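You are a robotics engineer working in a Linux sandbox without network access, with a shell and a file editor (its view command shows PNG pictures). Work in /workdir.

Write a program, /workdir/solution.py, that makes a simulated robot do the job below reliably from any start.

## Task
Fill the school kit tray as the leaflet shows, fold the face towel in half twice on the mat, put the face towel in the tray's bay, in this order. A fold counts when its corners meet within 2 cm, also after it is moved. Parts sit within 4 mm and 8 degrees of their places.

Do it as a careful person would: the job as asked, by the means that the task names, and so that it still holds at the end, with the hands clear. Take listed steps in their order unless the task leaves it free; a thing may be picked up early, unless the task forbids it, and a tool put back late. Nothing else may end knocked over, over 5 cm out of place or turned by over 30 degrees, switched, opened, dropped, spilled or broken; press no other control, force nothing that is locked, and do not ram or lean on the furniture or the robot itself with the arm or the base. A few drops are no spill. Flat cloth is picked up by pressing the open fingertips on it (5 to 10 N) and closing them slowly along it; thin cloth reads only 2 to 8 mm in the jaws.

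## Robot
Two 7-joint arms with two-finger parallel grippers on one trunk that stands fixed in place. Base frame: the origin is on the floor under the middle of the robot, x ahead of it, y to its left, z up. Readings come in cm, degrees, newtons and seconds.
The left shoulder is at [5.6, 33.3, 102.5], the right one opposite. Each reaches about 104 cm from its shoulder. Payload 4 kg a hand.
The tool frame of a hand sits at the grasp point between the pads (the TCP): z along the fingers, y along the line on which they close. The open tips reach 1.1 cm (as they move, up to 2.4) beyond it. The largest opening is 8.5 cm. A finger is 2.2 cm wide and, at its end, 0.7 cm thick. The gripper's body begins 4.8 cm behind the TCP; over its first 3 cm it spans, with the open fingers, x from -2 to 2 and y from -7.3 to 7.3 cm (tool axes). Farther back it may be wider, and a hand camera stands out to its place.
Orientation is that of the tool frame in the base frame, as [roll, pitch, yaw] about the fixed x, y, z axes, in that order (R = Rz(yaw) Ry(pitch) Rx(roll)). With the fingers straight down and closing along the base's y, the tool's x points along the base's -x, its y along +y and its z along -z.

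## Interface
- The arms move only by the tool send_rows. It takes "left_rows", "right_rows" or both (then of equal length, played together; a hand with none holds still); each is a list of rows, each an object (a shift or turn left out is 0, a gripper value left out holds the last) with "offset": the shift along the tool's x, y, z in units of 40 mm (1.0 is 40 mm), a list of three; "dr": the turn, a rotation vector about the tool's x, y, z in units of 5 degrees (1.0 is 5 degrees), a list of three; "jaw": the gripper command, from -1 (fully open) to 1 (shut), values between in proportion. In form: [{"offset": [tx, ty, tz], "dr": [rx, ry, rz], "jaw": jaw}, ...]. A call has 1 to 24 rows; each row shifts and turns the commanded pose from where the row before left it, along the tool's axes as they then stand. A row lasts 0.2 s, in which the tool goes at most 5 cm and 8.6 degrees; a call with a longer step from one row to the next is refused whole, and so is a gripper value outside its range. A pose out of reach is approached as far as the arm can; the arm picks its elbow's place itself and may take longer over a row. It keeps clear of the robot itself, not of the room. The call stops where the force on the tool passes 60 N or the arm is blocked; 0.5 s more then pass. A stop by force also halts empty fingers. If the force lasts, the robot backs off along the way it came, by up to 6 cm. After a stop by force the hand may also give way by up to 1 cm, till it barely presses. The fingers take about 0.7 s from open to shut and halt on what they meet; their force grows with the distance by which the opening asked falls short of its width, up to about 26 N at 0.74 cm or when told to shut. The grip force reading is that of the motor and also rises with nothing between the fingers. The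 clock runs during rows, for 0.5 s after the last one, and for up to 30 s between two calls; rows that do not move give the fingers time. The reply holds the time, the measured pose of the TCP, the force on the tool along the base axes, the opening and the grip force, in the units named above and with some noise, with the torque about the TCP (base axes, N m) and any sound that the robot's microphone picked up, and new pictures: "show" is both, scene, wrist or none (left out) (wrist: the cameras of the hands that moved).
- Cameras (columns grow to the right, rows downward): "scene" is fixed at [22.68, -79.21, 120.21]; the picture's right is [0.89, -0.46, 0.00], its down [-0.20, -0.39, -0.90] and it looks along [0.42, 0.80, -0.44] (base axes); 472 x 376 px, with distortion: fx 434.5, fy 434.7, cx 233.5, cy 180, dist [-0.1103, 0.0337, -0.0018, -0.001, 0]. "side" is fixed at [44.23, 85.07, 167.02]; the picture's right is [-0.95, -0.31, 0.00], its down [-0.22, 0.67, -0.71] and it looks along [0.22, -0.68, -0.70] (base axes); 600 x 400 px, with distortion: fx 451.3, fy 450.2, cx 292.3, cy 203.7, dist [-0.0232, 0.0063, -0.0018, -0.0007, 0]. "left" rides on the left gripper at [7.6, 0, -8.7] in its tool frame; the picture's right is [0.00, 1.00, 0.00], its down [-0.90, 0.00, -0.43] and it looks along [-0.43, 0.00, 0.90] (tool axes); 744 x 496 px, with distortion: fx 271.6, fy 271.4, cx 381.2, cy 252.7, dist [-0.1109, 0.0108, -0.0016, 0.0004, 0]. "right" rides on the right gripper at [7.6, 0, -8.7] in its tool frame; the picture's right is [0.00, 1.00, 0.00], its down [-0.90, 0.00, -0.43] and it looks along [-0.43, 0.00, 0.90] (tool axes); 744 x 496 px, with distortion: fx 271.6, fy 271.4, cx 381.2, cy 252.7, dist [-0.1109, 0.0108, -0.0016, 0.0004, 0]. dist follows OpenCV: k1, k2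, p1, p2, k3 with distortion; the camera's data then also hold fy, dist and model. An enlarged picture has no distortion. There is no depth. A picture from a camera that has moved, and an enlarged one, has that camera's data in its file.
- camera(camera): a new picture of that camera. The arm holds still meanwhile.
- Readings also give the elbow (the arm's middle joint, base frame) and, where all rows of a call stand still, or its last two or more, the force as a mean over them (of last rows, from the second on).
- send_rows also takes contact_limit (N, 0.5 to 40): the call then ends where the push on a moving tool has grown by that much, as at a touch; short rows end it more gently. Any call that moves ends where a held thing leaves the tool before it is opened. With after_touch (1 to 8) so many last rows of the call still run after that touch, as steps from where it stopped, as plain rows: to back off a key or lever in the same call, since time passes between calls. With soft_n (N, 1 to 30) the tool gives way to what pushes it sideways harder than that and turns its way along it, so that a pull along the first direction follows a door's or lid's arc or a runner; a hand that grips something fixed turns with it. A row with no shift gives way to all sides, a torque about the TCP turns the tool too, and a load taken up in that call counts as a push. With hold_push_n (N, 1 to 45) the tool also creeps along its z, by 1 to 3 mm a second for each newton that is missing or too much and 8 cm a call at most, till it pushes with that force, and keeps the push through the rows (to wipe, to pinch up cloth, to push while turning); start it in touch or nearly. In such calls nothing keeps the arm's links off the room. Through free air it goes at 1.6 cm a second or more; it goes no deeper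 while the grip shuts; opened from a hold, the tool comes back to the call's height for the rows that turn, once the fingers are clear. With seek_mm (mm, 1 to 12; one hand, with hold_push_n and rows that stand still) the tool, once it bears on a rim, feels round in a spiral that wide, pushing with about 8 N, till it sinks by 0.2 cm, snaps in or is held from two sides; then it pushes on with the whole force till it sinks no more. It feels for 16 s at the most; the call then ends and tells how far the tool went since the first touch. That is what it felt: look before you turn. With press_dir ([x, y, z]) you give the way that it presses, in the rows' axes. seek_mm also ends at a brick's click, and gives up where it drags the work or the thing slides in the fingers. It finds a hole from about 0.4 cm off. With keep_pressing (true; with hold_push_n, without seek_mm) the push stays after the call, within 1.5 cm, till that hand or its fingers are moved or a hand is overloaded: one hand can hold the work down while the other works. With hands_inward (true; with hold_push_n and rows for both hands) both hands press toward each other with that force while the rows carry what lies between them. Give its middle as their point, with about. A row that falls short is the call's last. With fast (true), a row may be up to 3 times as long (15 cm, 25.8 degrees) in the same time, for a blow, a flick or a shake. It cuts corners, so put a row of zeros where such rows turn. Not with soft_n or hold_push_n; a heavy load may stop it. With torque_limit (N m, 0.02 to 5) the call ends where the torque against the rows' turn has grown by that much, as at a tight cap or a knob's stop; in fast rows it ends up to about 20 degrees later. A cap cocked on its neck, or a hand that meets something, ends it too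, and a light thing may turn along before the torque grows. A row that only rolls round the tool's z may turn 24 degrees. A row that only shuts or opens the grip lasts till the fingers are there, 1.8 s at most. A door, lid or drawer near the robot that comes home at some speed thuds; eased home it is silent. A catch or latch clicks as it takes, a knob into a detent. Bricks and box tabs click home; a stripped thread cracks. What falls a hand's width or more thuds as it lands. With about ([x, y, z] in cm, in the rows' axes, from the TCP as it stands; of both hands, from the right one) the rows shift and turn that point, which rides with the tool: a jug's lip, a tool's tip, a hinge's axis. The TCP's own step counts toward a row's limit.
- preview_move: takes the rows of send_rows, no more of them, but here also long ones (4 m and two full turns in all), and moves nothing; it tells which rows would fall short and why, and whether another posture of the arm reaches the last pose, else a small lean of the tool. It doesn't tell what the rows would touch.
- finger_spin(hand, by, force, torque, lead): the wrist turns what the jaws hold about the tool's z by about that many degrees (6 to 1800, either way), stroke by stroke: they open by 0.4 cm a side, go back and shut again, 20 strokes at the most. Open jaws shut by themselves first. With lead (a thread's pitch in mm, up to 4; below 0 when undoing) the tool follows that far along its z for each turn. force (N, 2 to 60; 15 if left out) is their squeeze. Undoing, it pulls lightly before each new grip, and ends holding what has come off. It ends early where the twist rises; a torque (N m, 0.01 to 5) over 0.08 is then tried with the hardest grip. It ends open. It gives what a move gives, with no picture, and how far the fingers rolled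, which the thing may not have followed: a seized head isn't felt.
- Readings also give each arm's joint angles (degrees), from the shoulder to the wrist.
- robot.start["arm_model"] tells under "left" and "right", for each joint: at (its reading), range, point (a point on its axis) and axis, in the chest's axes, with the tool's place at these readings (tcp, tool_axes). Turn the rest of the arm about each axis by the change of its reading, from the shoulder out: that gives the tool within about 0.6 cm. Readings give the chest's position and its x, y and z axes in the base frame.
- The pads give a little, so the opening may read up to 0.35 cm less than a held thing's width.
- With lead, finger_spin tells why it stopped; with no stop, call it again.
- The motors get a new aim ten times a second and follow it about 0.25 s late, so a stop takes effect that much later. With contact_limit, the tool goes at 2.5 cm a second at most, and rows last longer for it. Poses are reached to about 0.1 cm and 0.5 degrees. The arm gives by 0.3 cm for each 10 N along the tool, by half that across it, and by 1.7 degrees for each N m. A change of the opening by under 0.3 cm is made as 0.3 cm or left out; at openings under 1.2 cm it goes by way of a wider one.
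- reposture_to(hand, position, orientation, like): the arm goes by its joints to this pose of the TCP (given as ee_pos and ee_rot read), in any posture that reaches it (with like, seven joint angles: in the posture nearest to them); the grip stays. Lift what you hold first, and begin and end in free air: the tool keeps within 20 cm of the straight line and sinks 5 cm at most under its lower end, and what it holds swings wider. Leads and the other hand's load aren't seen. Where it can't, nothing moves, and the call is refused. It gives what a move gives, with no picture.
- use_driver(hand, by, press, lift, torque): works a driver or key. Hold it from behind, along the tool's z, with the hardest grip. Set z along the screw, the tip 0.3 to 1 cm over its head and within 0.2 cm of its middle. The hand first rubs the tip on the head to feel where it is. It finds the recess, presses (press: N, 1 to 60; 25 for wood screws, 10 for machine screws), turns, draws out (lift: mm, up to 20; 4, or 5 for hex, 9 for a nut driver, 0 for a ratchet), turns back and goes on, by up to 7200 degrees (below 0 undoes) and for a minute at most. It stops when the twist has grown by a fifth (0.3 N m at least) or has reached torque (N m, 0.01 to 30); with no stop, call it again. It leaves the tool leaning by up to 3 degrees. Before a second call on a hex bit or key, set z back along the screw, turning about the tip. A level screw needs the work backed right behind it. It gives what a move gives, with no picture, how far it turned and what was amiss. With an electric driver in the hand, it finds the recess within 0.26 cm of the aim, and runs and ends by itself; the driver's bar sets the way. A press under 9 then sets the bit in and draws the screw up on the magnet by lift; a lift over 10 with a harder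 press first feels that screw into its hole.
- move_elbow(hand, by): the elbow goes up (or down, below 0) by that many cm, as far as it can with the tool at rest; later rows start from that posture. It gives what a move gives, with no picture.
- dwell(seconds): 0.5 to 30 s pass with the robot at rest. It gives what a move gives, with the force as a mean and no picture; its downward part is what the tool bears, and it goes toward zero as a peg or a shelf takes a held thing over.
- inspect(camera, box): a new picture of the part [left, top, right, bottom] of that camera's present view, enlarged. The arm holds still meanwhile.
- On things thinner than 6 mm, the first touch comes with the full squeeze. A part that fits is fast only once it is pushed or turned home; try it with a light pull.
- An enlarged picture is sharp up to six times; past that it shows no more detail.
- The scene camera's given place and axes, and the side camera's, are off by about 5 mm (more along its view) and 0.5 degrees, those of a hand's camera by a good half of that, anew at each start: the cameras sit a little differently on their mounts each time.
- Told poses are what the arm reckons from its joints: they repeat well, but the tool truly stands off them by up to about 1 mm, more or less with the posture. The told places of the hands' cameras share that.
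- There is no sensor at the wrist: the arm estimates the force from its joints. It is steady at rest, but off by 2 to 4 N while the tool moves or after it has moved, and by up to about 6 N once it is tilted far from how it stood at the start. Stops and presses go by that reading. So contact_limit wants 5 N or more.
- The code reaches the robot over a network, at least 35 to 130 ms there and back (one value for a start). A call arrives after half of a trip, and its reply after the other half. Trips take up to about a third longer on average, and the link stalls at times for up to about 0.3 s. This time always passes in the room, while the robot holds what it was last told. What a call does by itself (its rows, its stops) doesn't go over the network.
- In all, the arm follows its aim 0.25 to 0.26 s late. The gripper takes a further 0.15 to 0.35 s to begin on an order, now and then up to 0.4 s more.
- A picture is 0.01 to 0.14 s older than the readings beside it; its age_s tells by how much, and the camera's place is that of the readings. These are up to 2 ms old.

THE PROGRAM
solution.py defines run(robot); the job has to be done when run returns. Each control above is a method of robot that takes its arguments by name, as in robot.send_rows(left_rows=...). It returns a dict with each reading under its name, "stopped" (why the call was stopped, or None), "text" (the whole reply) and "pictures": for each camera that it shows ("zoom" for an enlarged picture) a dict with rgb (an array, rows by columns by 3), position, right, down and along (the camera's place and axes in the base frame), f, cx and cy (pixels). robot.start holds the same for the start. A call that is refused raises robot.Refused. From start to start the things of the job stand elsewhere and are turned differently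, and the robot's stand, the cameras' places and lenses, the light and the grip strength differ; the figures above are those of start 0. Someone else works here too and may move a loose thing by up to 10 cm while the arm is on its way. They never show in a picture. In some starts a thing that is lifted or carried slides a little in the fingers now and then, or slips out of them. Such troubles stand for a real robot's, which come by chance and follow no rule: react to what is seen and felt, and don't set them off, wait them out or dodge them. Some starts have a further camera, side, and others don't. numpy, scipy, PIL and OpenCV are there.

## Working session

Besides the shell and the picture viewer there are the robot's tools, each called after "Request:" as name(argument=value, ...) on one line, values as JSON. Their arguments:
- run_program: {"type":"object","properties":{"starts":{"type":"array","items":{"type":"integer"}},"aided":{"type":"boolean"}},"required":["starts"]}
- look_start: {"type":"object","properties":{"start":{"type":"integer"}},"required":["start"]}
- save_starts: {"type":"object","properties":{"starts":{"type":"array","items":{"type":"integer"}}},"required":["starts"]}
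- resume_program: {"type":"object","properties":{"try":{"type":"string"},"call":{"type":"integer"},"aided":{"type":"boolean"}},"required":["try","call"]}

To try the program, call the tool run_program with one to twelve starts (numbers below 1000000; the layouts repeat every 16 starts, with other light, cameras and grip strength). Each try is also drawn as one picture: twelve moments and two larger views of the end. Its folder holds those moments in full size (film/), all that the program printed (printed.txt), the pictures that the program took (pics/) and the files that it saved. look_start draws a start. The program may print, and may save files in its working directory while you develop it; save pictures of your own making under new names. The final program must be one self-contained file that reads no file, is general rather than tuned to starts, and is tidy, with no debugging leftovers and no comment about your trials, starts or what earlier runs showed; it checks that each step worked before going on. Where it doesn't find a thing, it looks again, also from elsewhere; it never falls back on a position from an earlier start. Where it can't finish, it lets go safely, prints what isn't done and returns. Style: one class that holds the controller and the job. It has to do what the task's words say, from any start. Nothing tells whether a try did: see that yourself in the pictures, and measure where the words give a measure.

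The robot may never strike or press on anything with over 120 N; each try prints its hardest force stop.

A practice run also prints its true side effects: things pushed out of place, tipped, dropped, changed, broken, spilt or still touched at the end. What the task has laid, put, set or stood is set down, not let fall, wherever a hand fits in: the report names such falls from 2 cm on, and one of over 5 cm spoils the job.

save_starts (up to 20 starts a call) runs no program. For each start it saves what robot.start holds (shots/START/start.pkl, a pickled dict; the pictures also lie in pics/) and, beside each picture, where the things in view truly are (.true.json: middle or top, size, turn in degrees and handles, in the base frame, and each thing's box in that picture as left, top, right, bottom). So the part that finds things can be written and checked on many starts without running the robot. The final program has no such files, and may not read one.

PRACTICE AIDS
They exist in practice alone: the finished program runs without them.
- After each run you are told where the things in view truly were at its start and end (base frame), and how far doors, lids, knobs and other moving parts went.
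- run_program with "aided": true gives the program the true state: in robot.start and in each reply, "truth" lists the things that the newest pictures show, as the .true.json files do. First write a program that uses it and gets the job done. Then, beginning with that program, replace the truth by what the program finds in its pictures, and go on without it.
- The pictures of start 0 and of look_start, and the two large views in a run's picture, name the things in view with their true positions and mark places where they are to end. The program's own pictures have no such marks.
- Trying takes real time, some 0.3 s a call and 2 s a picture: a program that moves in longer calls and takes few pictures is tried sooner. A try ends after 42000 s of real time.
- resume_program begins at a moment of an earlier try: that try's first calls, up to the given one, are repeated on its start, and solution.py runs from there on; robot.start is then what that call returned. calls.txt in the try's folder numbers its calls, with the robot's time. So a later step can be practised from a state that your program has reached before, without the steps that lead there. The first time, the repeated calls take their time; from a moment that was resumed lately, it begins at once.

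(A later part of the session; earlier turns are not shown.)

```bash
cd /workdir && cat src/a_head.py src/a_see.py
```

```text
"""Fills the school kit tray, folds the face towel twice and lays it in the tray's bay.

Lengths are in cm and angles in degrees, in the robot's base frame. The frame of the tray, and of
a part that sits in it, has x from the bay toward the sockets, y to the left and z up.
"""
import contextlib
import functools
import itertools
from collections import namedtuple

import cv2
import numpy as np
from scipy import ndimage, spatial
from scipy.spatial.transform import Rotation

X, Y, UP = np.eye(3)
HANDS = ('left', 'right')
SIDE = {'left': 1, 'right': -1}
OTHER = {'left': 'right', 'right': 'left'}
SHOULDER = {'left': np.array([6, 33, 102.5]), 'right': np.array([6, -33, 102.5])}
UPPER_ARM, FOREARM, WRIST = 42.1, 31.4, 30.95
LEAST_BEND = 6.  # the wrist flips where it straightens
TABLE = 73.0
CLEAR = TABLE + 17.5

TRAY_HEIGHT, FLOOR = 3.5, .4
BAY, BAY_SIZE = np.array([-5., 0, 0]), 19.2
MAT = np.array([1, 31.5, 0])
LEAFLET = np.array([(u, v, z) for u, z in ((17.5, 0), (24, 0), (32, 25.5), (38, 25.5)) for v in (1, 61)])
TOWEL, TOWEL_THICKNESS = 30.2, .6
CABINET = (-2, -40, 0), (30, -24, 50)
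FRONT_EDGE = -19.
PULL = 11.  # how far the tray is drawn toward the robot while it is filled
SECOND_GRIP = 7.
PINCH = 4.5  # the opening of the jaws as they are pressed on cloth
SCOOPS = (1.9, 5), (1.5, 8), (2.3, 3)  # distances from the towel's end, and tilts, at which the outer finger takes both layers
LEAST_WIDTH = {1: .15, 2: .49, 4: .8}  # what the jaws read with so many layers of towel in them
OVERHANG = 5.3  # how far the folded towel's corners are slid over the table's edge

# The hand's ways with the folded towel, as (x, z, tilt, opening): from the table's edge, and from the middle of the bay.
REACHING = ((-9, 5, 55, 8.5), (-8, -4.8, 72, 8.5), (-.7, -4.8, 75, 8.5), (-.8, -3.8, 75, 8.5), (-1.6, -2.2, 75, 8.5), (-2, -.9, 75, 8.5))
CLAMPING = tuple(np.linspace(REACHING[-1], (-1.9, -.2, 67, 1.8), 14)[1:])
LIFTING = ((0, 6, 40, 1.3), (4, 17, 25, 1.3), (5, 23, 25, 1.3))
LAYING = ((6, 23, 25, 1.3), (10.5, 19, 28, 1.3), (10.5, 17.5, 28, 1.3), (4.5, 13, 30, 1.3), (-3, 6, 33, 1.3), (-6.2, 1.8, 33, 1.3))
LEAVING = ((-6.2, 1.8, 33, 3.5), (-9, 6, 33, 3.5), (-9.5, 11, 30, 3.5))

# The share of red in each colour, and its share of blue as the imaginary part.
COLOURS = {'beige': [.375 + .27j], 'mat': [.24 + .31j, .3 + .29j], 'pink': [.47 + .28j, .43 + .3j, .4 + .315j, .372 + .328j], 'teal': [.14 + .435j, .25 + .385j],
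           'white': [.338 + .315j], 'brown': [.46 + .2j], 'yellow': [.54 + .05j, .49 + .12j], 'red': [.6 + .17j, .69 + .12j],
           'green': [.24 + .2j, .3 + .17j], 'blue': [.18 + .52j, .24 + .46j], 'purple': [.37 + .41j]}
TABLE_COLOUR = np.array([.375, .355, .27])
GROUND = ('beige', 'mat', 'pink', 'teal')
UNSEEN = .35

# cap: the length of the upper end that has the colour; socket and hole: the place and size of its opening in the tray.
Part = namedtuple('Part', 'name size round colour cap socket hole')
NOTEBOOK = Part('notebook', (.7, 9.4, 14.6), False, 'yellow', 10.5, (13.5, 0), (.91, 9.7))
ERASER = Part('eraser', (1.25, 2.2, 5.6), False, 'white', 5.6, (13.21, 7.51), (1.47, 2.48))
HIGHLIGHTER = Part('highlighter', (1.6, 1.6, 9.), True, 'green', 9., (13.21, -7.41), (1.8,))
CRAYONS = Part('crayon box', (2.3, 6.1, 9.5), False, 'red', 9.5, (8., 5.61), (2.58, 6.39))
TUBE = Part('pencil tube', (3.6, 3.6, 10.), True, 'blue', 2.8, (8., -2.), (3.82,))
GLUE = Part('glue stick', (2., 2., 8.5), True, 'purple', 2.6, (8., -7.11), (2.21,))
SPIRAL = .4  # the share of the notebook's width that is its binding
LEAFLET_ORDER = (NOTEBOOK, ERASER, HIGHLIGHTER, CRAYONS, TUBE, GLUE)


class Pose(namedtuple('Pose', 'p R')):
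    """A place and a rotation matrix; a @ b chains two poses."""

    def __matmul__(self, other):
        return Pose(self.p + self.R @ other.p, self.R @ other.R)

    def inverse(self):
        return Pose(-self.p @ self.R, self.R.T)

    def shifted(self, by):
        return Pose(self.p + by, self.R)

    def apply(self, points):
        return np.asarray(points, float) @ self.R.T + self.p

    def local(self, points):
        return (np.asarray(points, float) - self.p) @ self.R


# tool: the TCP in the part's frame; skew: by how much the jaws meet the part askew before they shut.
Grip = namedtuple('Grip', 'tool width lean skew cost')
# One hand's share of a part's way: it takes the part at `source` and brings it to `target`.
Leg = namedtuple('Leg', 'hand grip source target')


def ending(legs, target):
    return legs[:-1] + [legs[-1]._replace(target=target)]


def turn(axis, degrees):
    return Rotation.from_rotvec(np.radians(degrees) * np.asarray(axis, float)).as_matrix()


def rz(degrees):
    return turn(UP, degrees)


def place(x=0., y=0., z=0., yaw=0.):
    return Pose(np.array([x, y, z], float), rz(yaw))


def norm(v):
    return np.linalg.norm(v, axis=-1)


def unit(v):
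    return v / np.maximum(norm(v), 1e-9)[..., None]


def flat(v):
    return unit(np.asarray(v, float) * [1, 1, 0])


def at(p, z):
    return np.array([p[0], p[1], z], float)


def heading(v):
    return np.degrees(np.arctan2(v[..., 1], v[..., 0]))


def wrap(angle, period=360.):
    return (angle + period / 2) % period - period / 2


def above(value, limit, scale):
    """A cost that grows with the square of the excess over a limit."""
    return (np.maximum(value - limit, 0) / scale) ** 2


def cheapest(options):
    return min(options, key=lambda option: option[0], default=(np.inf, None))


def tool(azimuth, lean=0.):
    """Fingers down and leaning toward the azimuth, the camera on that side, the jaws closing across."""
    return rz(azimuth) @ turn(Y, -lean) @ np.diag([1., -1, -1])


def jaw(width):
    return float(np.clip(1 - width / 4.25, -1, 1))


def tip(width):
    """How far the fingertips stand beyond the TCP at an opening."""
    return 2.4 - 5.715 * (1 - np.sqrt(1 - ((width / 2 - .52) / 5.715) ** 2))


def hand_boxes(width):
    """The hand at an opening, as boxes in the tool frame: (middles, half sizes)."""
    h, t = width / 2, tip(width)
    knuckle, elbow = h + 3.3, 6.2 + .13 * width
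    finger = [(-1.1, 1.1, h, h + .7, t - 3.75, t), (-1.1, 1.1, h, h + 1.35, t - 4.2, t - .65),
              (-1.95, 1.95, h + .2, h + 1.4, t - 7, t - 3.5), (-1.35, 1.35, h, knuckle, t - 5.7, t - 4.2),
              (-1.35, 1.35, h, max(knuckle, (knuckle + elbow) / 2), t - 7.4, t - 5.7), (-1.35, 1.35, 0, elbow, -9, t - 7.4)]
    body = [(-2, 2, -4.2, 4.2, -10, -4.7), (-3.8, 3.8, -3.8, 3.8, -14, -10), (-5.5, -3.2, -1.5, 1.5, -11.9, -8.2),
            (6.4, 9.6, -1.5, 1.5, -11.4, -8.2), (3, 7, -.8, .8, -12.5, -10), (3, 7.7, -4.6, 4.6, -16.7, -13.5),
            (-4.6, 4.6, -4.6, 4.6, -36, -14)]
    boxes = np.array(finger + [(a, b, -d, -c, e, f) for a, b, c, d, e, f in finger] + body).reshape(-1, 3, 2)
    return boxes.mean(2), np.diff(boxes)[..., 0] / 2


def box_points(low, high, spacing):
    """Points spread over the faces of a box."""
    axes = [np.linspace(a, b, int(np.ceil((b - a) / spacing)) + 1) for a, b in zip(low, high)]
    points = np.stack(np.meshgrid(*axes), -1).reshape(-1, 3)
    return points[((points == low) | (points == high)).any(1)]


@functools.lru_cache(None)
def hand_points(width, spacing):
    return np.vstack([box_points(m - s, m + s, spacing) for m, s in zip(*hand_boxes(width))])


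def part_points(part, spacing=1.2):
    a, b, height = part.size
    points = box_points((-a / 2, -b / 2, 0), (a / 2, b / 2, height), spacing)
    if part.round:
        points[:, :2] *= np.minimum(1, a / 2 / np.maximum(norm(points[:, :2]), 1e-6))[:, None]
    return points


def hand_gap(hand_pose, width, points):
    """The least distance between the hand and some points; below zero where they meet."""
    local = hand_pose.local(points)
    local = local[(np.abs(local[:, :2]) < 13).all(1) & (local[:, 2] < 6)]
    if not len(local):
        return 3.
    middles, halves = hand_boxes(width)
    return min(3., (np.abs(local[:, None] - middles) - halves).max(2).min())


def wrist_offset(hand, pose):
    return pose.p - WRIST * pose.R[:, 2] - SHOULDER[hand]


def roll(hand, pose):
    """Roughly the last joint's angle: zero with the camera on the side away from the shoulder."""
    return -heading(flat(wrist_offset(hand, pose)) @ pose.R)


def joints(hand, pose):
    """Shoulder, elbow (as high as it goes), wrist and TCP."""
    offset = wrist_offset(hand, pose)
    span, along = norm(offset), unit(offset)
    ahead = np.clip((UPPER_ARM ** 2 + span ** 2 - FOREARM ** 2) / (2 * span), 0, UPPER_ARM)
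    elbow = ahead * along + np.sqrt(UPPER_ARM ** 2 - ahead ** 2) * unit(UP - along[2] * along)
    return np.array([0 * UP, elbow, offset, pose.p - SHOULDER[hand]]) + SHOULDER[hand]


def wrist_angles(hand, pose):
    """How far the wrist bends toward the shoulder, how far it bends in all, and how far the tool is twisted."""
    shoulder, elbow, wrist, _ = joints(hand, pose)
    forearm, fingers = unit(wrist - elbow), pose.R[:, 2]
    inward = np.cross(flat(np.cross(UP, wrist - shoulder)), forearm)
    twist = wrap(heading(np.cross(forearm, fingers) @ pose.R) + 90)
    return np.degrees(np.arctan2(fingers @ inward, fingers @ forearm)), np.degrees(np.arccos(fingers @ forearm)), twist


def strain(hand, pose):
    """How near a pose, and the 4 cm over it, come to the arm's limits; infinite beyond them."""
    offset = wrist_offset(hand, pose)
    span = norm(offset)
    if not 28 < span < 72.4 or norm(offset + 4 * UP) > 72.9:
        return np.inf
    inward, bend, twist = wrist_angles(hand, pose)
    twist = max(abs(twist), abs(roll(hand, pose)))
    if inward < LEAST_BEND or bend > 110 or twist > 150:
        return np.inf
    crowding = above(-norm((pose.p - SHOULDER[OTHER[hand]])[:2]), -40, 1.)
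    return above(span, 66, 3) + above(-span, -36, 3) + above(-inward, -16, 4) + above(bend, 90, 10) + above(twist, 80, 35) + crowding


def polyline(corners, step):
    """Points at even steps along a broken line, from the first step to its end."""
    corners = np.array(corners, float)
    run = np.r_[0, np.cumsum(norm(np.diff(corners[:, :3], axis=0)))]
    marks = np.linspace(0, run[-1], int(run[-1] / step) + 2)[1:]
    return np.stack([np.interp(marks, run, column) for column in corners.T], 1)


def way(frame, *points):
    """Points given in a level frame, as (x, y, z, yaw) in the base frame."""
    return [(*frame.apply(point), heading(frame.R[:, 0])) for point in points]


def arc(start, end, step, turning):
    """Level frames at even steps from one to another."""
    yaw, angle = heading(start.R[:, 0]), heading(end.R[:, 0] @ start.R)
    count = int(max(norm(end.p - start.p) / step, abs(angle) / turning)) + 1
    return [place(*start.p + t * (end.p - start.p), yaw + t * angle) for t in np.arange(1, count + 1) / count]


def between(corners, sides):
    """The frame in the middle of an edge: its y runs from the corner on side -1 to that on side 1."""
    along = sum(sides[hand] * corners[hand] for hand in HANDS)
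    return place(*sum(corners.values()) / 2, heading(along) - 90)


def fingertips(point, R, width):
    """The pose of a hand whose rounded fingertips rest on a point."""
    return Pose(point + .5 * UP - (tip(width) - .5) * R[:, 2] + .6 * np.clip(4 * R[2, 0], -1, 1) * R[:, 0], R)


def tilted(frame, x, z, tilt, width, axes):
    """The pose of a hand that tilts toward a frame's x, one finger under the other and its tip at x and z."""
    R = frame.R @ turn(Y, -tilt)
    return Pose(frame.apply([x, 0, z]) + R @ (width / 2 * X - tip(width) * axes[:, 2]), R @ axes)


def angle_between(a, b):
    return np.degrees(Rotation.from_matrix(a.R.T @ b.R).magnitude())


class Failed(Exception):
    """A step did not work."""


class Slipped(Failed):
    """A thing has slipped out of the fingers."""


class Moved(Failed):
    """A part is not where it was seen."""

    def __init__(self, part):
        super().__init__('the %s is not where it was' % part.name)
        self.part = part


class Shape:
    """Upright prisms: edges to look for in pictures, and solids that hide what lies behind them."""

    def __init__(self, prisms, holes=()):
        self.solids, edges = [], []
        for outline, low, high in prisms:
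            foot, top = outline + low * UP, outline + high * UP
            sides = unit(np.cross(np.roll(outline, -1, 0) - outline, UP))
            self.solids.append((np.vstack([sides, UP, -UP]), np.r_[(sides * outline).sum(1), high, -low]))
            for i, side in enumerate(sides):
                edges += [(top[i - 1], top[i], sides[i - 1], UP, False), (foot[i - 1], foot[i], sides[i - 1], -UP, False),
                          (foot[i], top[i], sides[i - 1], side, len(sides) > 8)]
        edges += [(rim[i - 1], rim[i], UP, UP, False) for rim in holes for i in range(len(rim))]
        start, end, one, other, smooth = map(np.array, zip(*edges))
        counts = np.clip(norm(end - start) / .15, 1, 28).astype(int)
        self.along, self.one, self.other, self.smooth = (np.repeat(a, counts, 0) for a in (unit(end - start), one, other, smooth))
        self.points = np.vstack([a + np.outer((np.arange(n) + 1) / (n + 1), b - a) for a, b, n in zip(start, end, counts)])

    def hides(self, pose, eye, points, margin):
        """Which of the points this shape, grown by a margin, hides from an eye."""
        eye, rays = pose.local(eye), (points - eye) @ pose.R
        hidden = np.zeros(len(points), bool)
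        for normals, levels in self.solids:
            closing = rays @ normals.T
            reach = (levels + margin - normals @ eye) / np.where(closing == 0, 1e-12, closing)
            hidden |= np.where(closing < 0, reach, 0).max(1) < np.where(closing < 0, 1, reach).min(1)
        return hidden

    def edges(self, pose, view, others):
        """The edge points that a view shows, as indices; others are (shape, pose, margin) that may hide them."""
        eye = pose.local(view.pose.p) - self.points
        one, other = (eye * self.one).sum(1) > 0, (eye * self.other).sum(1) > 0
        shown = np.flatnonzero(np.where(self.smooth, one != other, one | other) & view.shows(pose.apply(self.points)))
        for shape, where, margin in [(self, pose, -.02)] + view.hands + others:
            shown = shown[~shape.hides(where, view.pose.p, pose.apply(self.points[shown]), margin)]
        return shown


def oblong(a, b, x=0., y=0.):
    return np.array([[-1, -1, 0], [1, -1, 0], [1, 1, 0], [-1, 1, 0]]) * [a / 2, b / 2, 0] + [x, y, 0]


def circle(diameter, x=0., y=0.):
    return np.array([rz(angle)[:, 0] for angle in range(0, 360, 9)]) * diameter / 2 + [x, y, 0]


def section(part, size, x=0., y=0.):
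    return circle(size[0], x, y) if part.round else oblong(*size[:2], x, y)


@functools.lru_cache(None)
def part_shape(part):
    outline = oblong(part.size[0], part.size[1] - SPIRAL, 0, -SPIRAL / 2) if part is NOTEBOOK else section(part, part.size)
    return Shape([(outline, 0, part.size[2])])


@functools.lru_cache(None)
def hand_shape(width, bulkiest=np.inf):
    return Shape([(oblong(*2 * half[:2], *middle[:2]), middle[2] - half[2], middle[2] + half[2])
                  for middle, half in zip(*hand_boxes(width))
                  if (middle[2] > -10 and middle[0] < 1 or middle[2] < -12) and half[1] < bulkiest])


BLOCK = Shape([(oblong(10, 20, 10), 0, TRAY_HEIGHT)],
              [section(part, part.hole, *part.socket) + TRAY_HEIGHT * UP for part in LEAFLET_ORDER])
BLOCK_TOP = place(10, 0, TRAY_HEIGHT)
WALLS = Shape([(outline, 0, TRAY_HEIGHT) for outline in (oblong(.4, 20, -14.8), oblong(20, .4, -5, 9.8), oblong(20, .4, -5, -9.8))])
STAND = Shape([(oblong(4.4, 10.6), -.3, .5), (oblong(2.4, 10.6), .5, 3)])
PAD = np.array([(1.21, -2.63, 0), (1.21, .34, 0), (1.1, .77, 0), (.78, 1.08, 0), (.35, 1.2, 0)])
OPEN_FINGERS = Shape([(np.vstack([PAD, PAD[::-1] * [-1, 1, 1]]), *ends) for ends in ((4.33, 4.86), (-4.86, -4.33))])
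FINGERS_FRAME = Pose(np.zeros(3), turn(X, 90))


def stances(part, slopes=(0,)):
    """The ways in which a part rests on a level: standing, or lying with one end raised by a slope."""
    lying = [turn(Y, 90 - slope) @ rz(spin) for slope in slopes for spin in (0, 90)[:1 + (part in (ERASER, CRAYONS))]]
    return [Pose(-(part_points(part, .4) @ R[2]).min() * UP, R) for R in [np.eye(3)] * (0 in slopes) + lying]


def middle(part, pose):
    return pose.apply(part.size[2] / 2 * UP)


def reversed_ends(part, pose):
    """A lying part's pose with its ends changed over."""
    return pose @ Pose(part.size[2] * UP, turn(Y if part is NOTEBOOK else X, 180))


def coloured_points(part, R):
    """Points that show a part's colour. White shows only on the face that is uppermost under the rotation R."""
    half = np.array([*part.size[:2], part.cap]) / 2
    grid = np.array(list(itertools.product((-1, 0, 1), (-1, -.35, .35, 1), np.linspace(-1, 1, 5))))
    if part.round:
        grid[:, :2] /= np.maximum(norm(grid[:, :2]), 1)[:, None]
    points = grid * (.82 * half - .05)
    if part.colour == 'white':
        axis = np.abs(R[2]).argmax()
        points[:, axis] = half[axis] * np.sign(R[2, axis])
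    return points + (part.size[2] - half[2]) * UP


def camera_pose(picture):
    axes = np.array([picture['right'], picture['down'], picture['along']]).T
    return Pose(np.array(picture['position'], float), Rotation.from_matrix(axes).as_matrix())


class View:
    """A picture, with the pose of its camera (x to the right, y down, z along the view) and of the hands."""

    def __init__(self, picture, pose, hands, gains=1.):
        self.rgb, self.pose, self.hands, self.gains = picture['rgb'], pose, hands, gains
        self.size = np.array(self.rgb.shape[1::-1])
        self.focal = np.array([picture['f'], picture.get('fy', picture['f'])])
        self.centre = np.array([picture['cx'], picture['cy']])
        self.dist = np.array(picture.get('dist', np.zeros(5)), float)

    def project(self, points):
        local = self.pose.local(points)
        x, y = (local[..., i] / np.maximum(local[..., 2], .01) for i in range(2))
        k1, k2, p1, p2, _ = self.dist
        r2 = x * x + y * y
        gain = 1 + k1 * r2 + k2 * r2 * r2 + 2 * (p1 * y + p2 * x)
        return np.stack([x * gain + p2 * r2, y * gain + p1 * r2], -1) * self.focal + self.centre

    def rays(self, pixels):
        plain = cv2.undistortPoints(((pixels - self.centre) / self.focal)[:, None], np.eye(3), self.dist)[:, 0]
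        return np.c_[plain, np.ones(len(plain))] @ self.pose.R.T

    def on_level(self, pixels, z):
        rays = self.rays(pixels)
        return self.pose.p + rays * ((z - self.pose.p[2]) / np.minimum(rays[:, 2], -.01))[:, None]

    def shows(self, points):
        pixels = self.project(points)
        return ((pixels > 4) & (pixels < self.size - 5)).all(-1)

    @staticmethod
    def read(image, pixels):
        return cv2.remap(image, pixels.astype(np.float32), None, cv2.INTER_LINEAR, borderValue=UNSEEN)

    def colours(self):
        """A mask for each colour."""
        image = cv2.GaussianBlur((self.rgb * self.gains).astype(np.float32), (0, 0), .8) + 1
        light = image @ np.ones(3, np.float32)
        share = (image[..., 0] + 1j * image[..., 2]) / light
        gaps = {name: np.min([np.abs(share - known) for known in some], 0) for name, some in COLOURS.items()}
        least = np.min(list(gaps.values()), 0)
        return {name: (gap == least) & (light > {'white': 400, 'beige': 200}.get(name, 75)) for name, gap in gaps.items()}

    def match(self, colour, covered=()):
        """One where the picture has a colour, zero on the bare ground, and between where other things are."""
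        ground = np.any([self.colours[name] for name in GROUND], 0)
        match = np.where(self.colours[colour], 1, np.where(ground, 0, UNSEEN)).astype(np.float32)
        for points in covered:
            cv2.fillConvexPoly(match, cv2.convexHull(np.clip(self.project(points), -2000, 3000).astype(np.int32)), UNSEEN)
        return match

    def covers(self, match, bodies):
        """How well each body, given by its points, fills a patch of its colour and leaves none round it."""
        pixels, around = self.project(bodies), circle(2)[::3, :2]
        margin = (.5 + .05 * norm(np.ptp(bodies[0], axis=0))) * self.focal[0] / norm(bodies[:, :1] - self.pose.p)[..., None]
        ring = np.take_along_axis(pixels, (pixels @ around.T).argmax(1)[..., None], 1) + margin * around
        return self.read(match, pixels).mean(1) - .5 * (self.read(match, ring) > .7).mean(1)

    def slopes(self):
        """The gradients of the colours along the columns and the rows, in units of the picture's grain."""
        image = cv2.GaussianBlur(np.log(self.rgb.astype(np.float32) + 25), (0, 0), 1.)
        slopes = [cv2.Sobel(image, -1, *order) for order in ((1, 0), (0, 1))]
        return [slope / (np.median(norm(slopes[0])) + .01) for slope in slopes]

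    def ridges(self, pixels, normals, reach):
        """Along each normal: how sure each pixel is to be the crest of an edge across it, and that crest's exact place."""
        steps = np.arange(-reach - 1, reach + 2)
        line = pixels[:, None] + steps[:, None] * normals[:, None]
        (gx, gy), (nx, ny) = (self.read(slope, line) for slope in self.slopes), normals.T[..., None, None]
        across, askew = norm(gx * nx + gy * ny), norm(gy * nx - gx * ny)[:, 1:-1]
        before, here, after = across[:, :-2], across[:, 1:-1], across[:, 2:]
        strength = np.maximum(here - 2 * askew - 1, 0) * (here > before) * (here >= after)
        return strength / (strength + 3), steps[1:-1] + (after - before) / np.maximum(4 * here - 2 * before - 2 * after, 1e-6)


def best_shift(crests, slopes, centre, scope):
    """Searches for the step that puts most edge points on crests; slopes tell their pixels per step."""
    random, reach = np.random.default_rng(0), crests.shape[1] // 2
    steps = np.vstack([np.zeros(6), random.normal(size=(3000, 6)) * scope])
    for blur in np.geomspace(max(reach / 14, 1), 1, 6):
        soft = ndimage.grey_dilation(crests, structure=-(np.arange(-int(2 * blur), int(2 * blur) + 1)[None] / blur) ** 2 / 5)
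        offsets = np.clip(np.rint(steps @ slopes.T).astype(int) + reach, 0, 2 * reach)
        scores = soft[np.arange(len(soft)), offsets].mean(1) - .004 * ((steps + centre) ** 2).sum(1)
        best = steps[np.argsort(-scores)[:80]]
        jitter = np.linalg.inv(slopes.T @ slopes / len(slopes) / (blur / 2) ** 2 + 6 * np.eye(6) / scope ** 2)
        steps = np.vstack([best, best.repeat(14, 0) + random.multivariate_normal(np.zeros(6), jitter, 80 * 14)])
    return best[0]


def fit(shape, pose, frame, spread, views, others):
    """Moves a shape till its edges lie on those in the views.

    It shifts along and turns about the axes of `frame`, by about `spread`. Returns the pose, and the share
    of the edge points that the pictures bear out.
    """
    def moved(step):
        change = step * spread
        return frame @ Pose(change[:3], Rotation.from_rotvec(change[3:], degrees=True).as_matrix()) @ frame.inverse() @ pose

    step = np.zeros(6)
    for scope in (1., .3, 0, 0):
        now, nudged, lines, slopes = moved(step), [moved(step + .01 * axis) for axis in np.eye(6)], [], []
        for view in views:
            shown = shape.edges(now, view, others)
            points = shape.points[shown]
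            pixels = view.project(now.apply(points))
            normals = unit(view.project(now.apply(points + .01 * shape.along[shown])) - pixels) @ [[0, 1], [-1, 0]]
            slopes.append(np.stack([((view.project(near.apply(points)) - pixels) * normals).sum(1) / .01 for near in nudged], 1))
            lines += [(view, pixels, normals)] if len(shown) else []
        slopes = np.vstack(slopes)
        if len(slopes) < 20:
            return pose, 0.
        reach = int(np.clip(2.5 * scope * np.percentile(norm(slopes), 90), 6, 200))
        crests, offsets = map(np.vstack, zip(*(view.ridges(pixels, normals, reach) for view, pixels, normals in lines)))
        change = best_shift(crests, slopes, step, scope) if scope else np.zeros(6)
        for window in (2.5, 2, 1.5, 1.5):
            weights = crests / (1 + ((offsets - (slopes @ change)[:, None]) / window) ** 2) ** 2
            nearest = np.arange(len(weights)), weights.argmax(1)
            weighted = slopes.T * weights[nearest] / 16
            change = np.linalg.solve(weighted @ slopes + np.eye(6), weighted @ offsets[nearest] - step)
        step += change
    return moved(step), (weights[nearest] > .2).mean()


def spot(points, stance, views, matches, allowed):
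    """The likeliest places of a coloured thing, as (match, pose): its stance, turned about the vertical and shifted."""
    random, points = np.random.default_rng(0), stance.apply(points)

    def placed(states, points):
        across = (points[..., 0] + 1j * points[..., 1]) * np.exp(1j * states[:, 2:]) + states[:, :1] + 1j * states[:, 1:2]
        return np.stack(np.broadcast_arrays(across.real, across.imag, points[..., 2]), -1)

    def scores(states):
        return np.mean([view.covers(match, placed(states, points)) for view, match in zip(views, matches)], 0)

    seeds = [np.zeros((0, 3))]
    for view, match in zip(views, matches):
        blobs = ndimage.label(match == 1)[0]
        if blobs.any():
            odds = np.bincount(blobs.ravel())[blobs[blobs > 0]] ** -.5
            pixels = random.choice(np.argwhere(blobs)[:, ::-1], 6000, p=odds / odds.sum())
            anchors, states = random.choice(points, 6000), np.c_[np.zeros((6000, 2)), random.uniform(-np.pi, np.pi, 6000)]
            states[:, :2] = (view.on_level(pixels, anchors[:, 2]) - placed(states, anchors[:, None])[:, 0])[:, :2]
            seeds.append(states[allowed(np.c_[states[:, :2], np.full(6000, TABLE)])][:2000])
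    states, found = np.vstack(seeds), []
    if not len(states):
        return found
    states = states[np.argsort(-scores(states))[:100]]
    for jitter in (1, .7, .5, .3, .2, .1):
        tries = states[:, None] + np.vstack([np.zeros(3), random.normal(size=(15, 3))]) * [jitter, jitter, 2 * jitter / norm(points[:, :2]).max()]
        marks = scores(tries.reshape(-1, 3)).reshape(-1, 16)
        states, marks = tries[np.arange(len(tries)), marks.argmax(1)], marks.max(1)
    middles = placed(states, points).mean(1)
    while len(found) < 4 and marks.max() > .4:
        x, y, yaw = states[marks.argmax()]
        found.append((marks.max(), place(x, y, 0, np.degrees(yaw)) @ stance))
        marks[(norm(middles - middles[marks.argmax()]) < 1.5) & (np.abs(np.cos(states[:, 2] - yaw)) > .9)] = 0
    return found
```

```bash
cd /workdir && ./mk.sh x14.py && cat src/x14.py src/x0.py src/dev.py src/dev2.py
```

```text
1906 ../solution.py
def run(robot):
    import traceback
    b = Logged(robot); log('P', P)
    try:
        b.find_bench(); around, side = b.persist(b.first_fold); b.folded = b.persist(b.second_fold, around, side); b.see_folded(b.folded)
    except Exception as e:
        log(traceback.format_exc()); print('ERROR', repr(e))
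def run(robot):
    import traceback
    b = Logged(robot); log('P', P)
    try: b.work()
    except Exception as e:
        log(traceback.format_exc()); print('CRASH', repr(e))


import pickle, time, builtins
np.set_printoptions(suppress=True, precision=2, linewidth=220)
_log = open('log.txt', 'w')
def log(*a): builtins.print(*a, file=_log, flush=True)
TRUE = {NOTEBOOK: 'yellow squared notebook', ERASER: 'eraser', HIGHLIGHTER: 'highlighter', CRAYONS: 'crayon box', TUBE: 'pencil tube', GLUE: 'glue stick'}
def txt(pose): return '%s yaw %.1f tilt %.1f' % (pose.p, heading(pose.R[:, 0]), np.degrees(np.arccos(min(1, pose.R[2, 2]))))
class Logged(KitPacker):
    n = 0; tag = ''
    def __init__(self, robot):
        super().__init__(robot); self.shots = []; self.t0 = time.time(); self.known = {}; self.note(robot.start)
    def note(self, r):
        for t in r.get('truth', []): self.known[t['name']] = t
    def call(self, control, **a):
        self.n += 1
        slip = None
        try: r = super().call(control, **a)
        except self.robot.Refused as e:
            log(self.n, control, 'REFUSED', e); raise
        except Failed as e:
            slip = e; r = self.state; r['pictures'] = {}
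        self.note(r)
        extra = [l for l in r['text'].split('\n') if not l.startswith(('left_', 'right_', 'time', 'chest', 'truth')) and 'joints allow' not in l]
        for h in HANDS:
            if h + '_rows' in a or a.get('hand') == h:
                s = self.state
                log(self.n, 't%.0f' % s['time'], control[:4], len(a.get(h + '_rows', [])), h[0].upper(), self.pose(h).p, 'F', s[h + '_contact_force'], 'w', s[h + '_grip_width'], s[h + '_grip_force'], 'q', np.round(s[h + '_joint angles']).astype(int).tolist(), r['stopped'] or '', *extra)
        for cam, p in (r.get('pictures') or {}).items():
            self.shots.append(dict(n=self.n, cam=cam, of=a.get('camera', cam), box=a.get('box'), tag=self.tag, pic={k: v for k, v in p.items() if k != 'rgb'}, truth=r.get('truth'),
                                   poses={h: tuple(self.pose(h)) for h in HANDS}, widths={h: self.width(h) for h in HANDS}, tray=self.tray and tuple(self.tray),
                                   places={q.name: tuple(v) for q, v in self.places.items()}, extra=getattr(self, 'extra', None)))
            pickle.dump(self.shots, open('shots.pkl', 'wb'))
            log(self.n, 'picture', cam, self.tag)
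        if slip: raise slip
        return r
    def follow(self, paths, **k):
        ok = super().follow(paths, **k)
        for h, p in paths.items():
            e = p[-1].inverse() @ self.pose(h)
            a = Rotation.from_matrix(e.R).as_rotvec(degrees=True) @ p[-1].R.T
            log('      err', self.pose(h).p - p[-1].p, a)
        return ok
    def plan(self, part, tray, places):
        c, legs = super().plan(part, tray, places)
        log('PLAN', part.name, '%.0f' % c, ' + '.join('%s lean %d az %d->%d skew %g' % (l.hand, l.grip.lean, heading(((l.source or l.target) @ l.grip.tool).R[:, 1]) + 90, heading((l.target @ l.grip.tool).R[:, 1]) + 90, l.grip.skew) for l in legs or []))
        return c, legs
    def tp(self, part):
        t = self.known.get(TRUE[part])
        return t and (np.array(t['centre']), t['tilt'], t['yaw'])
    def cmp(self, part, pose):
        t = self.tp(part)
        return '%s %s' % (part.name, txt(pose)) + (' | centre err %s true tilt %s yaw %s' % (pose.apply(part.size[2] / 2 * UP) - t[0], t[1], t[2]) if t else '')
    def step(self, name, *a):
        self.tag = name; log('==', name, *a, 'real %.0f' % (time.time() - self.t0))
    def set_tray(self, pose):
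        super().set_tray(pose); b = self.known.get("tray's bay")
        log('   tray', txt(self.tray), *(('err', self.tray.apply(BAY)[:2] - b['top'][:2], '%.1f' % wrap(heading(self.tray.R[:, 0]) - b['yaw'] - 90, 180)) if b else ()))
    def calibrate(self, hand):
        self.step('calibrate'); old = self.mount[hand]; super().calibrate(hand); d = old.inverse() @ self.mount[hand]
        log('   mount', hand, d.p, Rotation.from_matrix(d.R).as_rotvec(degrees=True))
    def find_loose_parts(self):
        self.step('survey'); super().find_loose_parts()
        for p in self.places: log('   found', self.cmp(p, self.places[p]))
    def examine(self, part, point):
        self.step('examine', part.name, point); r = super().examine(part, point)
        log('   examined', r and self.cmp(part, self.places[part])); return r
    def unwind(self, hand): self.step('unwind'); print('[unwind]', end=' '); super().unwind(hand)
    def locate(self, part, *a):
        r = super().locate(part, *a); log('   locate', part.name, '%.2f' % r[0], r[1] and txt(r[1])); return r
    def shift_tray(self, goal): self.step('shift'); super().shift_tray(goal)
    def take(self, part, leg): self.step('take ' + part.name); super().take(part, leg)
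    def insert(self, hand, likeness): self.step('insert'); super().insert(hand, likeness)
    def pass_on(self, *a): self.step('pass'); super().pass_on(*a)
    def stand_down(self, *a): self.step('stand down'); super().stand_down(*a)
    def check_seat(self, part, hand):
        self.step('check seat')
        try: super().check_seat(part, hand)
        finally: log('RESULT', self.cmp(part, self.seat(part)))
    def measure_held(self, hand, at_tray):
        part, old = self.held[hand]; r = super().measure_held(hand, at_tray); new = self.held[hand][1]
        d = old.tool.inverse() @ new.tool
        log('   HELD', self.cmp(part, self.pose(hand) @ new.tool.inverse()), 'change', d.p, Rotation.from_matrix(d.R).as_rotvec(degrees=True)); return r
    def recover(self, troubles):
        if troubles: self.step('recover', troubles[-1]); print('[%d: %s]' % (len(self.seated), troubles[-1]), end=' ')
        super().recover(troubles)
    def mark(self, tag, hand=None):
        if hand: self.tag = tag; self.call('camera', camera=hand)
        t = self.known.get('face towel')
        if not t: return
        C = np.array(t['own_corners']); sp = norm(C[:, None, :2] - C[None, :, :2]).max()
        log('TOWEL', tag, C.tolist(), t['top_z'], t['lies_open'], 'spread %.1f' % sp); self.marks[tag] = C; return sp
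    marks = {}
    def peek(self, tag, point):
        pic = self.robot.start['pictures']['scene']; c = View(pic, camera_pose(pic), []).project(point); self.tag = tag
        c = np.clip(c, [62, 50], [409, 325])
        self.call('inspect', camera='scene', box=[int(x) for x in np.r_[c - [62, 50], c + [62, 50]]]); self.mark(tag)
    def pinch(self, spots, layers):
        try: super().pinch(spots, layers)
        finally: log('PINCH', [self.width(h) for h in spots]); self.peek('pinched%d' % layers, list(spots.values())[-1].p)
    def release(self, width):
        self.peek('down%d' % len(self.on_cloth), self.pose(self.on_cloth[-1]).p); super().release(width)
    def check_layers(self, layers, share=1.):
        log('CLAMP' if layers == 4 else 'LAYERS', *[self.width(h) for h in self.on_cloth])
        if layers == 4: self.peek('clamped', self.pose(self.on_cloth[0]).p)
        super().check_layers(layers, share)
    def sweep(self, hand, poses, step, **k):
        if step == .5: self.peek('laid', self.pose(hand).p)
        if len(poses) == len(LAYING) - 1 and self.on_cloth:
            super().sweep(hand, poses[:2], step, **k); self.peek('hanging', self.pose(hand).p - 10 * UP); poses = poses[2:]
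        super().sweep(hand, poses, step, **k)
    def see_towel(self, around, height, size, state):
        self.step('see towel'); r = super().see_towel(around, height, size, state); log('   cloth', txt(r[2]), np.ptp(r[2].local(r[1]), axis=0)[:2]); self.mark('seen%.1f' % height); return r
    def see_corner(self, hand, frame, x, y, expected, height, tol):
        self.tag = 'corner'; r = super().see_corner(hand, frame, x, y, expected, height, tol); t = self.known.get('face towel')
        if t:
            d = (r - np.array(t['own_corners'])) @ frame.R; log('   CORNER', hand, x, y, 'vs expected', (r - expected) @ frame.R, 'vs truth', *[(i, d[i, :2]) for i in range(4) if norm(d[i, :2]) < 4])
        return r
    def plan_stowing(self, edge):
        r = super().plan_stowing(edge); log('STOW', r[0], self.bench.local(r[1].p), r[2][2], heading(r[3].R[:, 0] @ self.tray.R)); return r
    def overhang(self, cloth, corner, spot):
        r = super().overhang(cloth, corner, spot); log('SLID', spot.local(r.p)); return r
    def put_towel_down(self):
        import sys, traceback
        if self.tag != 'end': log('TROUBLE', getattr(self, 'last', None)); print('[towel: %s]' % getattr(self, 'last', None), end=' ')
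        super().put_towel_down()
    def right_notebook(self):
        if P.get('lean'):
            seat = self.seat(NOTEBOOK); holds = list(itertools.product(HANDS, self.grips(NOTEBOOK, False)))
            ends = self.best_ends(NOTEBOOK, holds, seat, self.obstacles(self.tray, self.places, NOTEBOOK), False)
            cost, (hand, grip) = cheapest((cost, holds[i]) for i, (cost, _) in ends.items()); self.park(OTHER[hand])
            self.travel(hand, self.hover(hand, seat @ grip.tool), width=3.3); self.move({hand: seat @ grip.tool}, contact_limit=8)
            self.move({hand: (seat @ grip.tool).shifted(P['lean'] * 1.95 * seat.R[:, 0])}, .2); self.move({hand: seat @ grip.tool}, .4); self.rise(hand, 4)
        self.step('right notebook'); super().right_notebook()
    def clear_up(self): self.step('end'); super().clear_up()
    def check_bay(self):
        try: super().check_bay()
        finally:
            t = self.known.get('face towel'); log('INBAY', t and self.tray.local(t['centre']) - BAY); self.peek('final', self.tray.p)
def _noted(name):
    def f(self, *a):
        try: return getattr(KitPacker, name)(self, *a)
        except Failed as e:
            import traceback; self.last = e; log(traceback.format_exc()); raise
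    setattr(Logged, name, f)
for _n in ('first_fold', 'second_fold', 'stow', 'put_in', 'fill_tray'): _noted(_n)
P = {}
_fit = fit
def fit(shape, pose, frame, spread, views, others):
    t = time.process_time(); r = _fit(shape, pose, frame, spread, views, others); d = frame.inverse() @ r[0] @ pose.inverse() @ frame
    if len(views) < 3 and spread[0] != .5: log('      fit support %.2f' % r[1], d.p, Rotation.from_matrix(d.R).as_rotvec(degrees=True), '%.1fs' % (time.process_time() - t))
    return r
```

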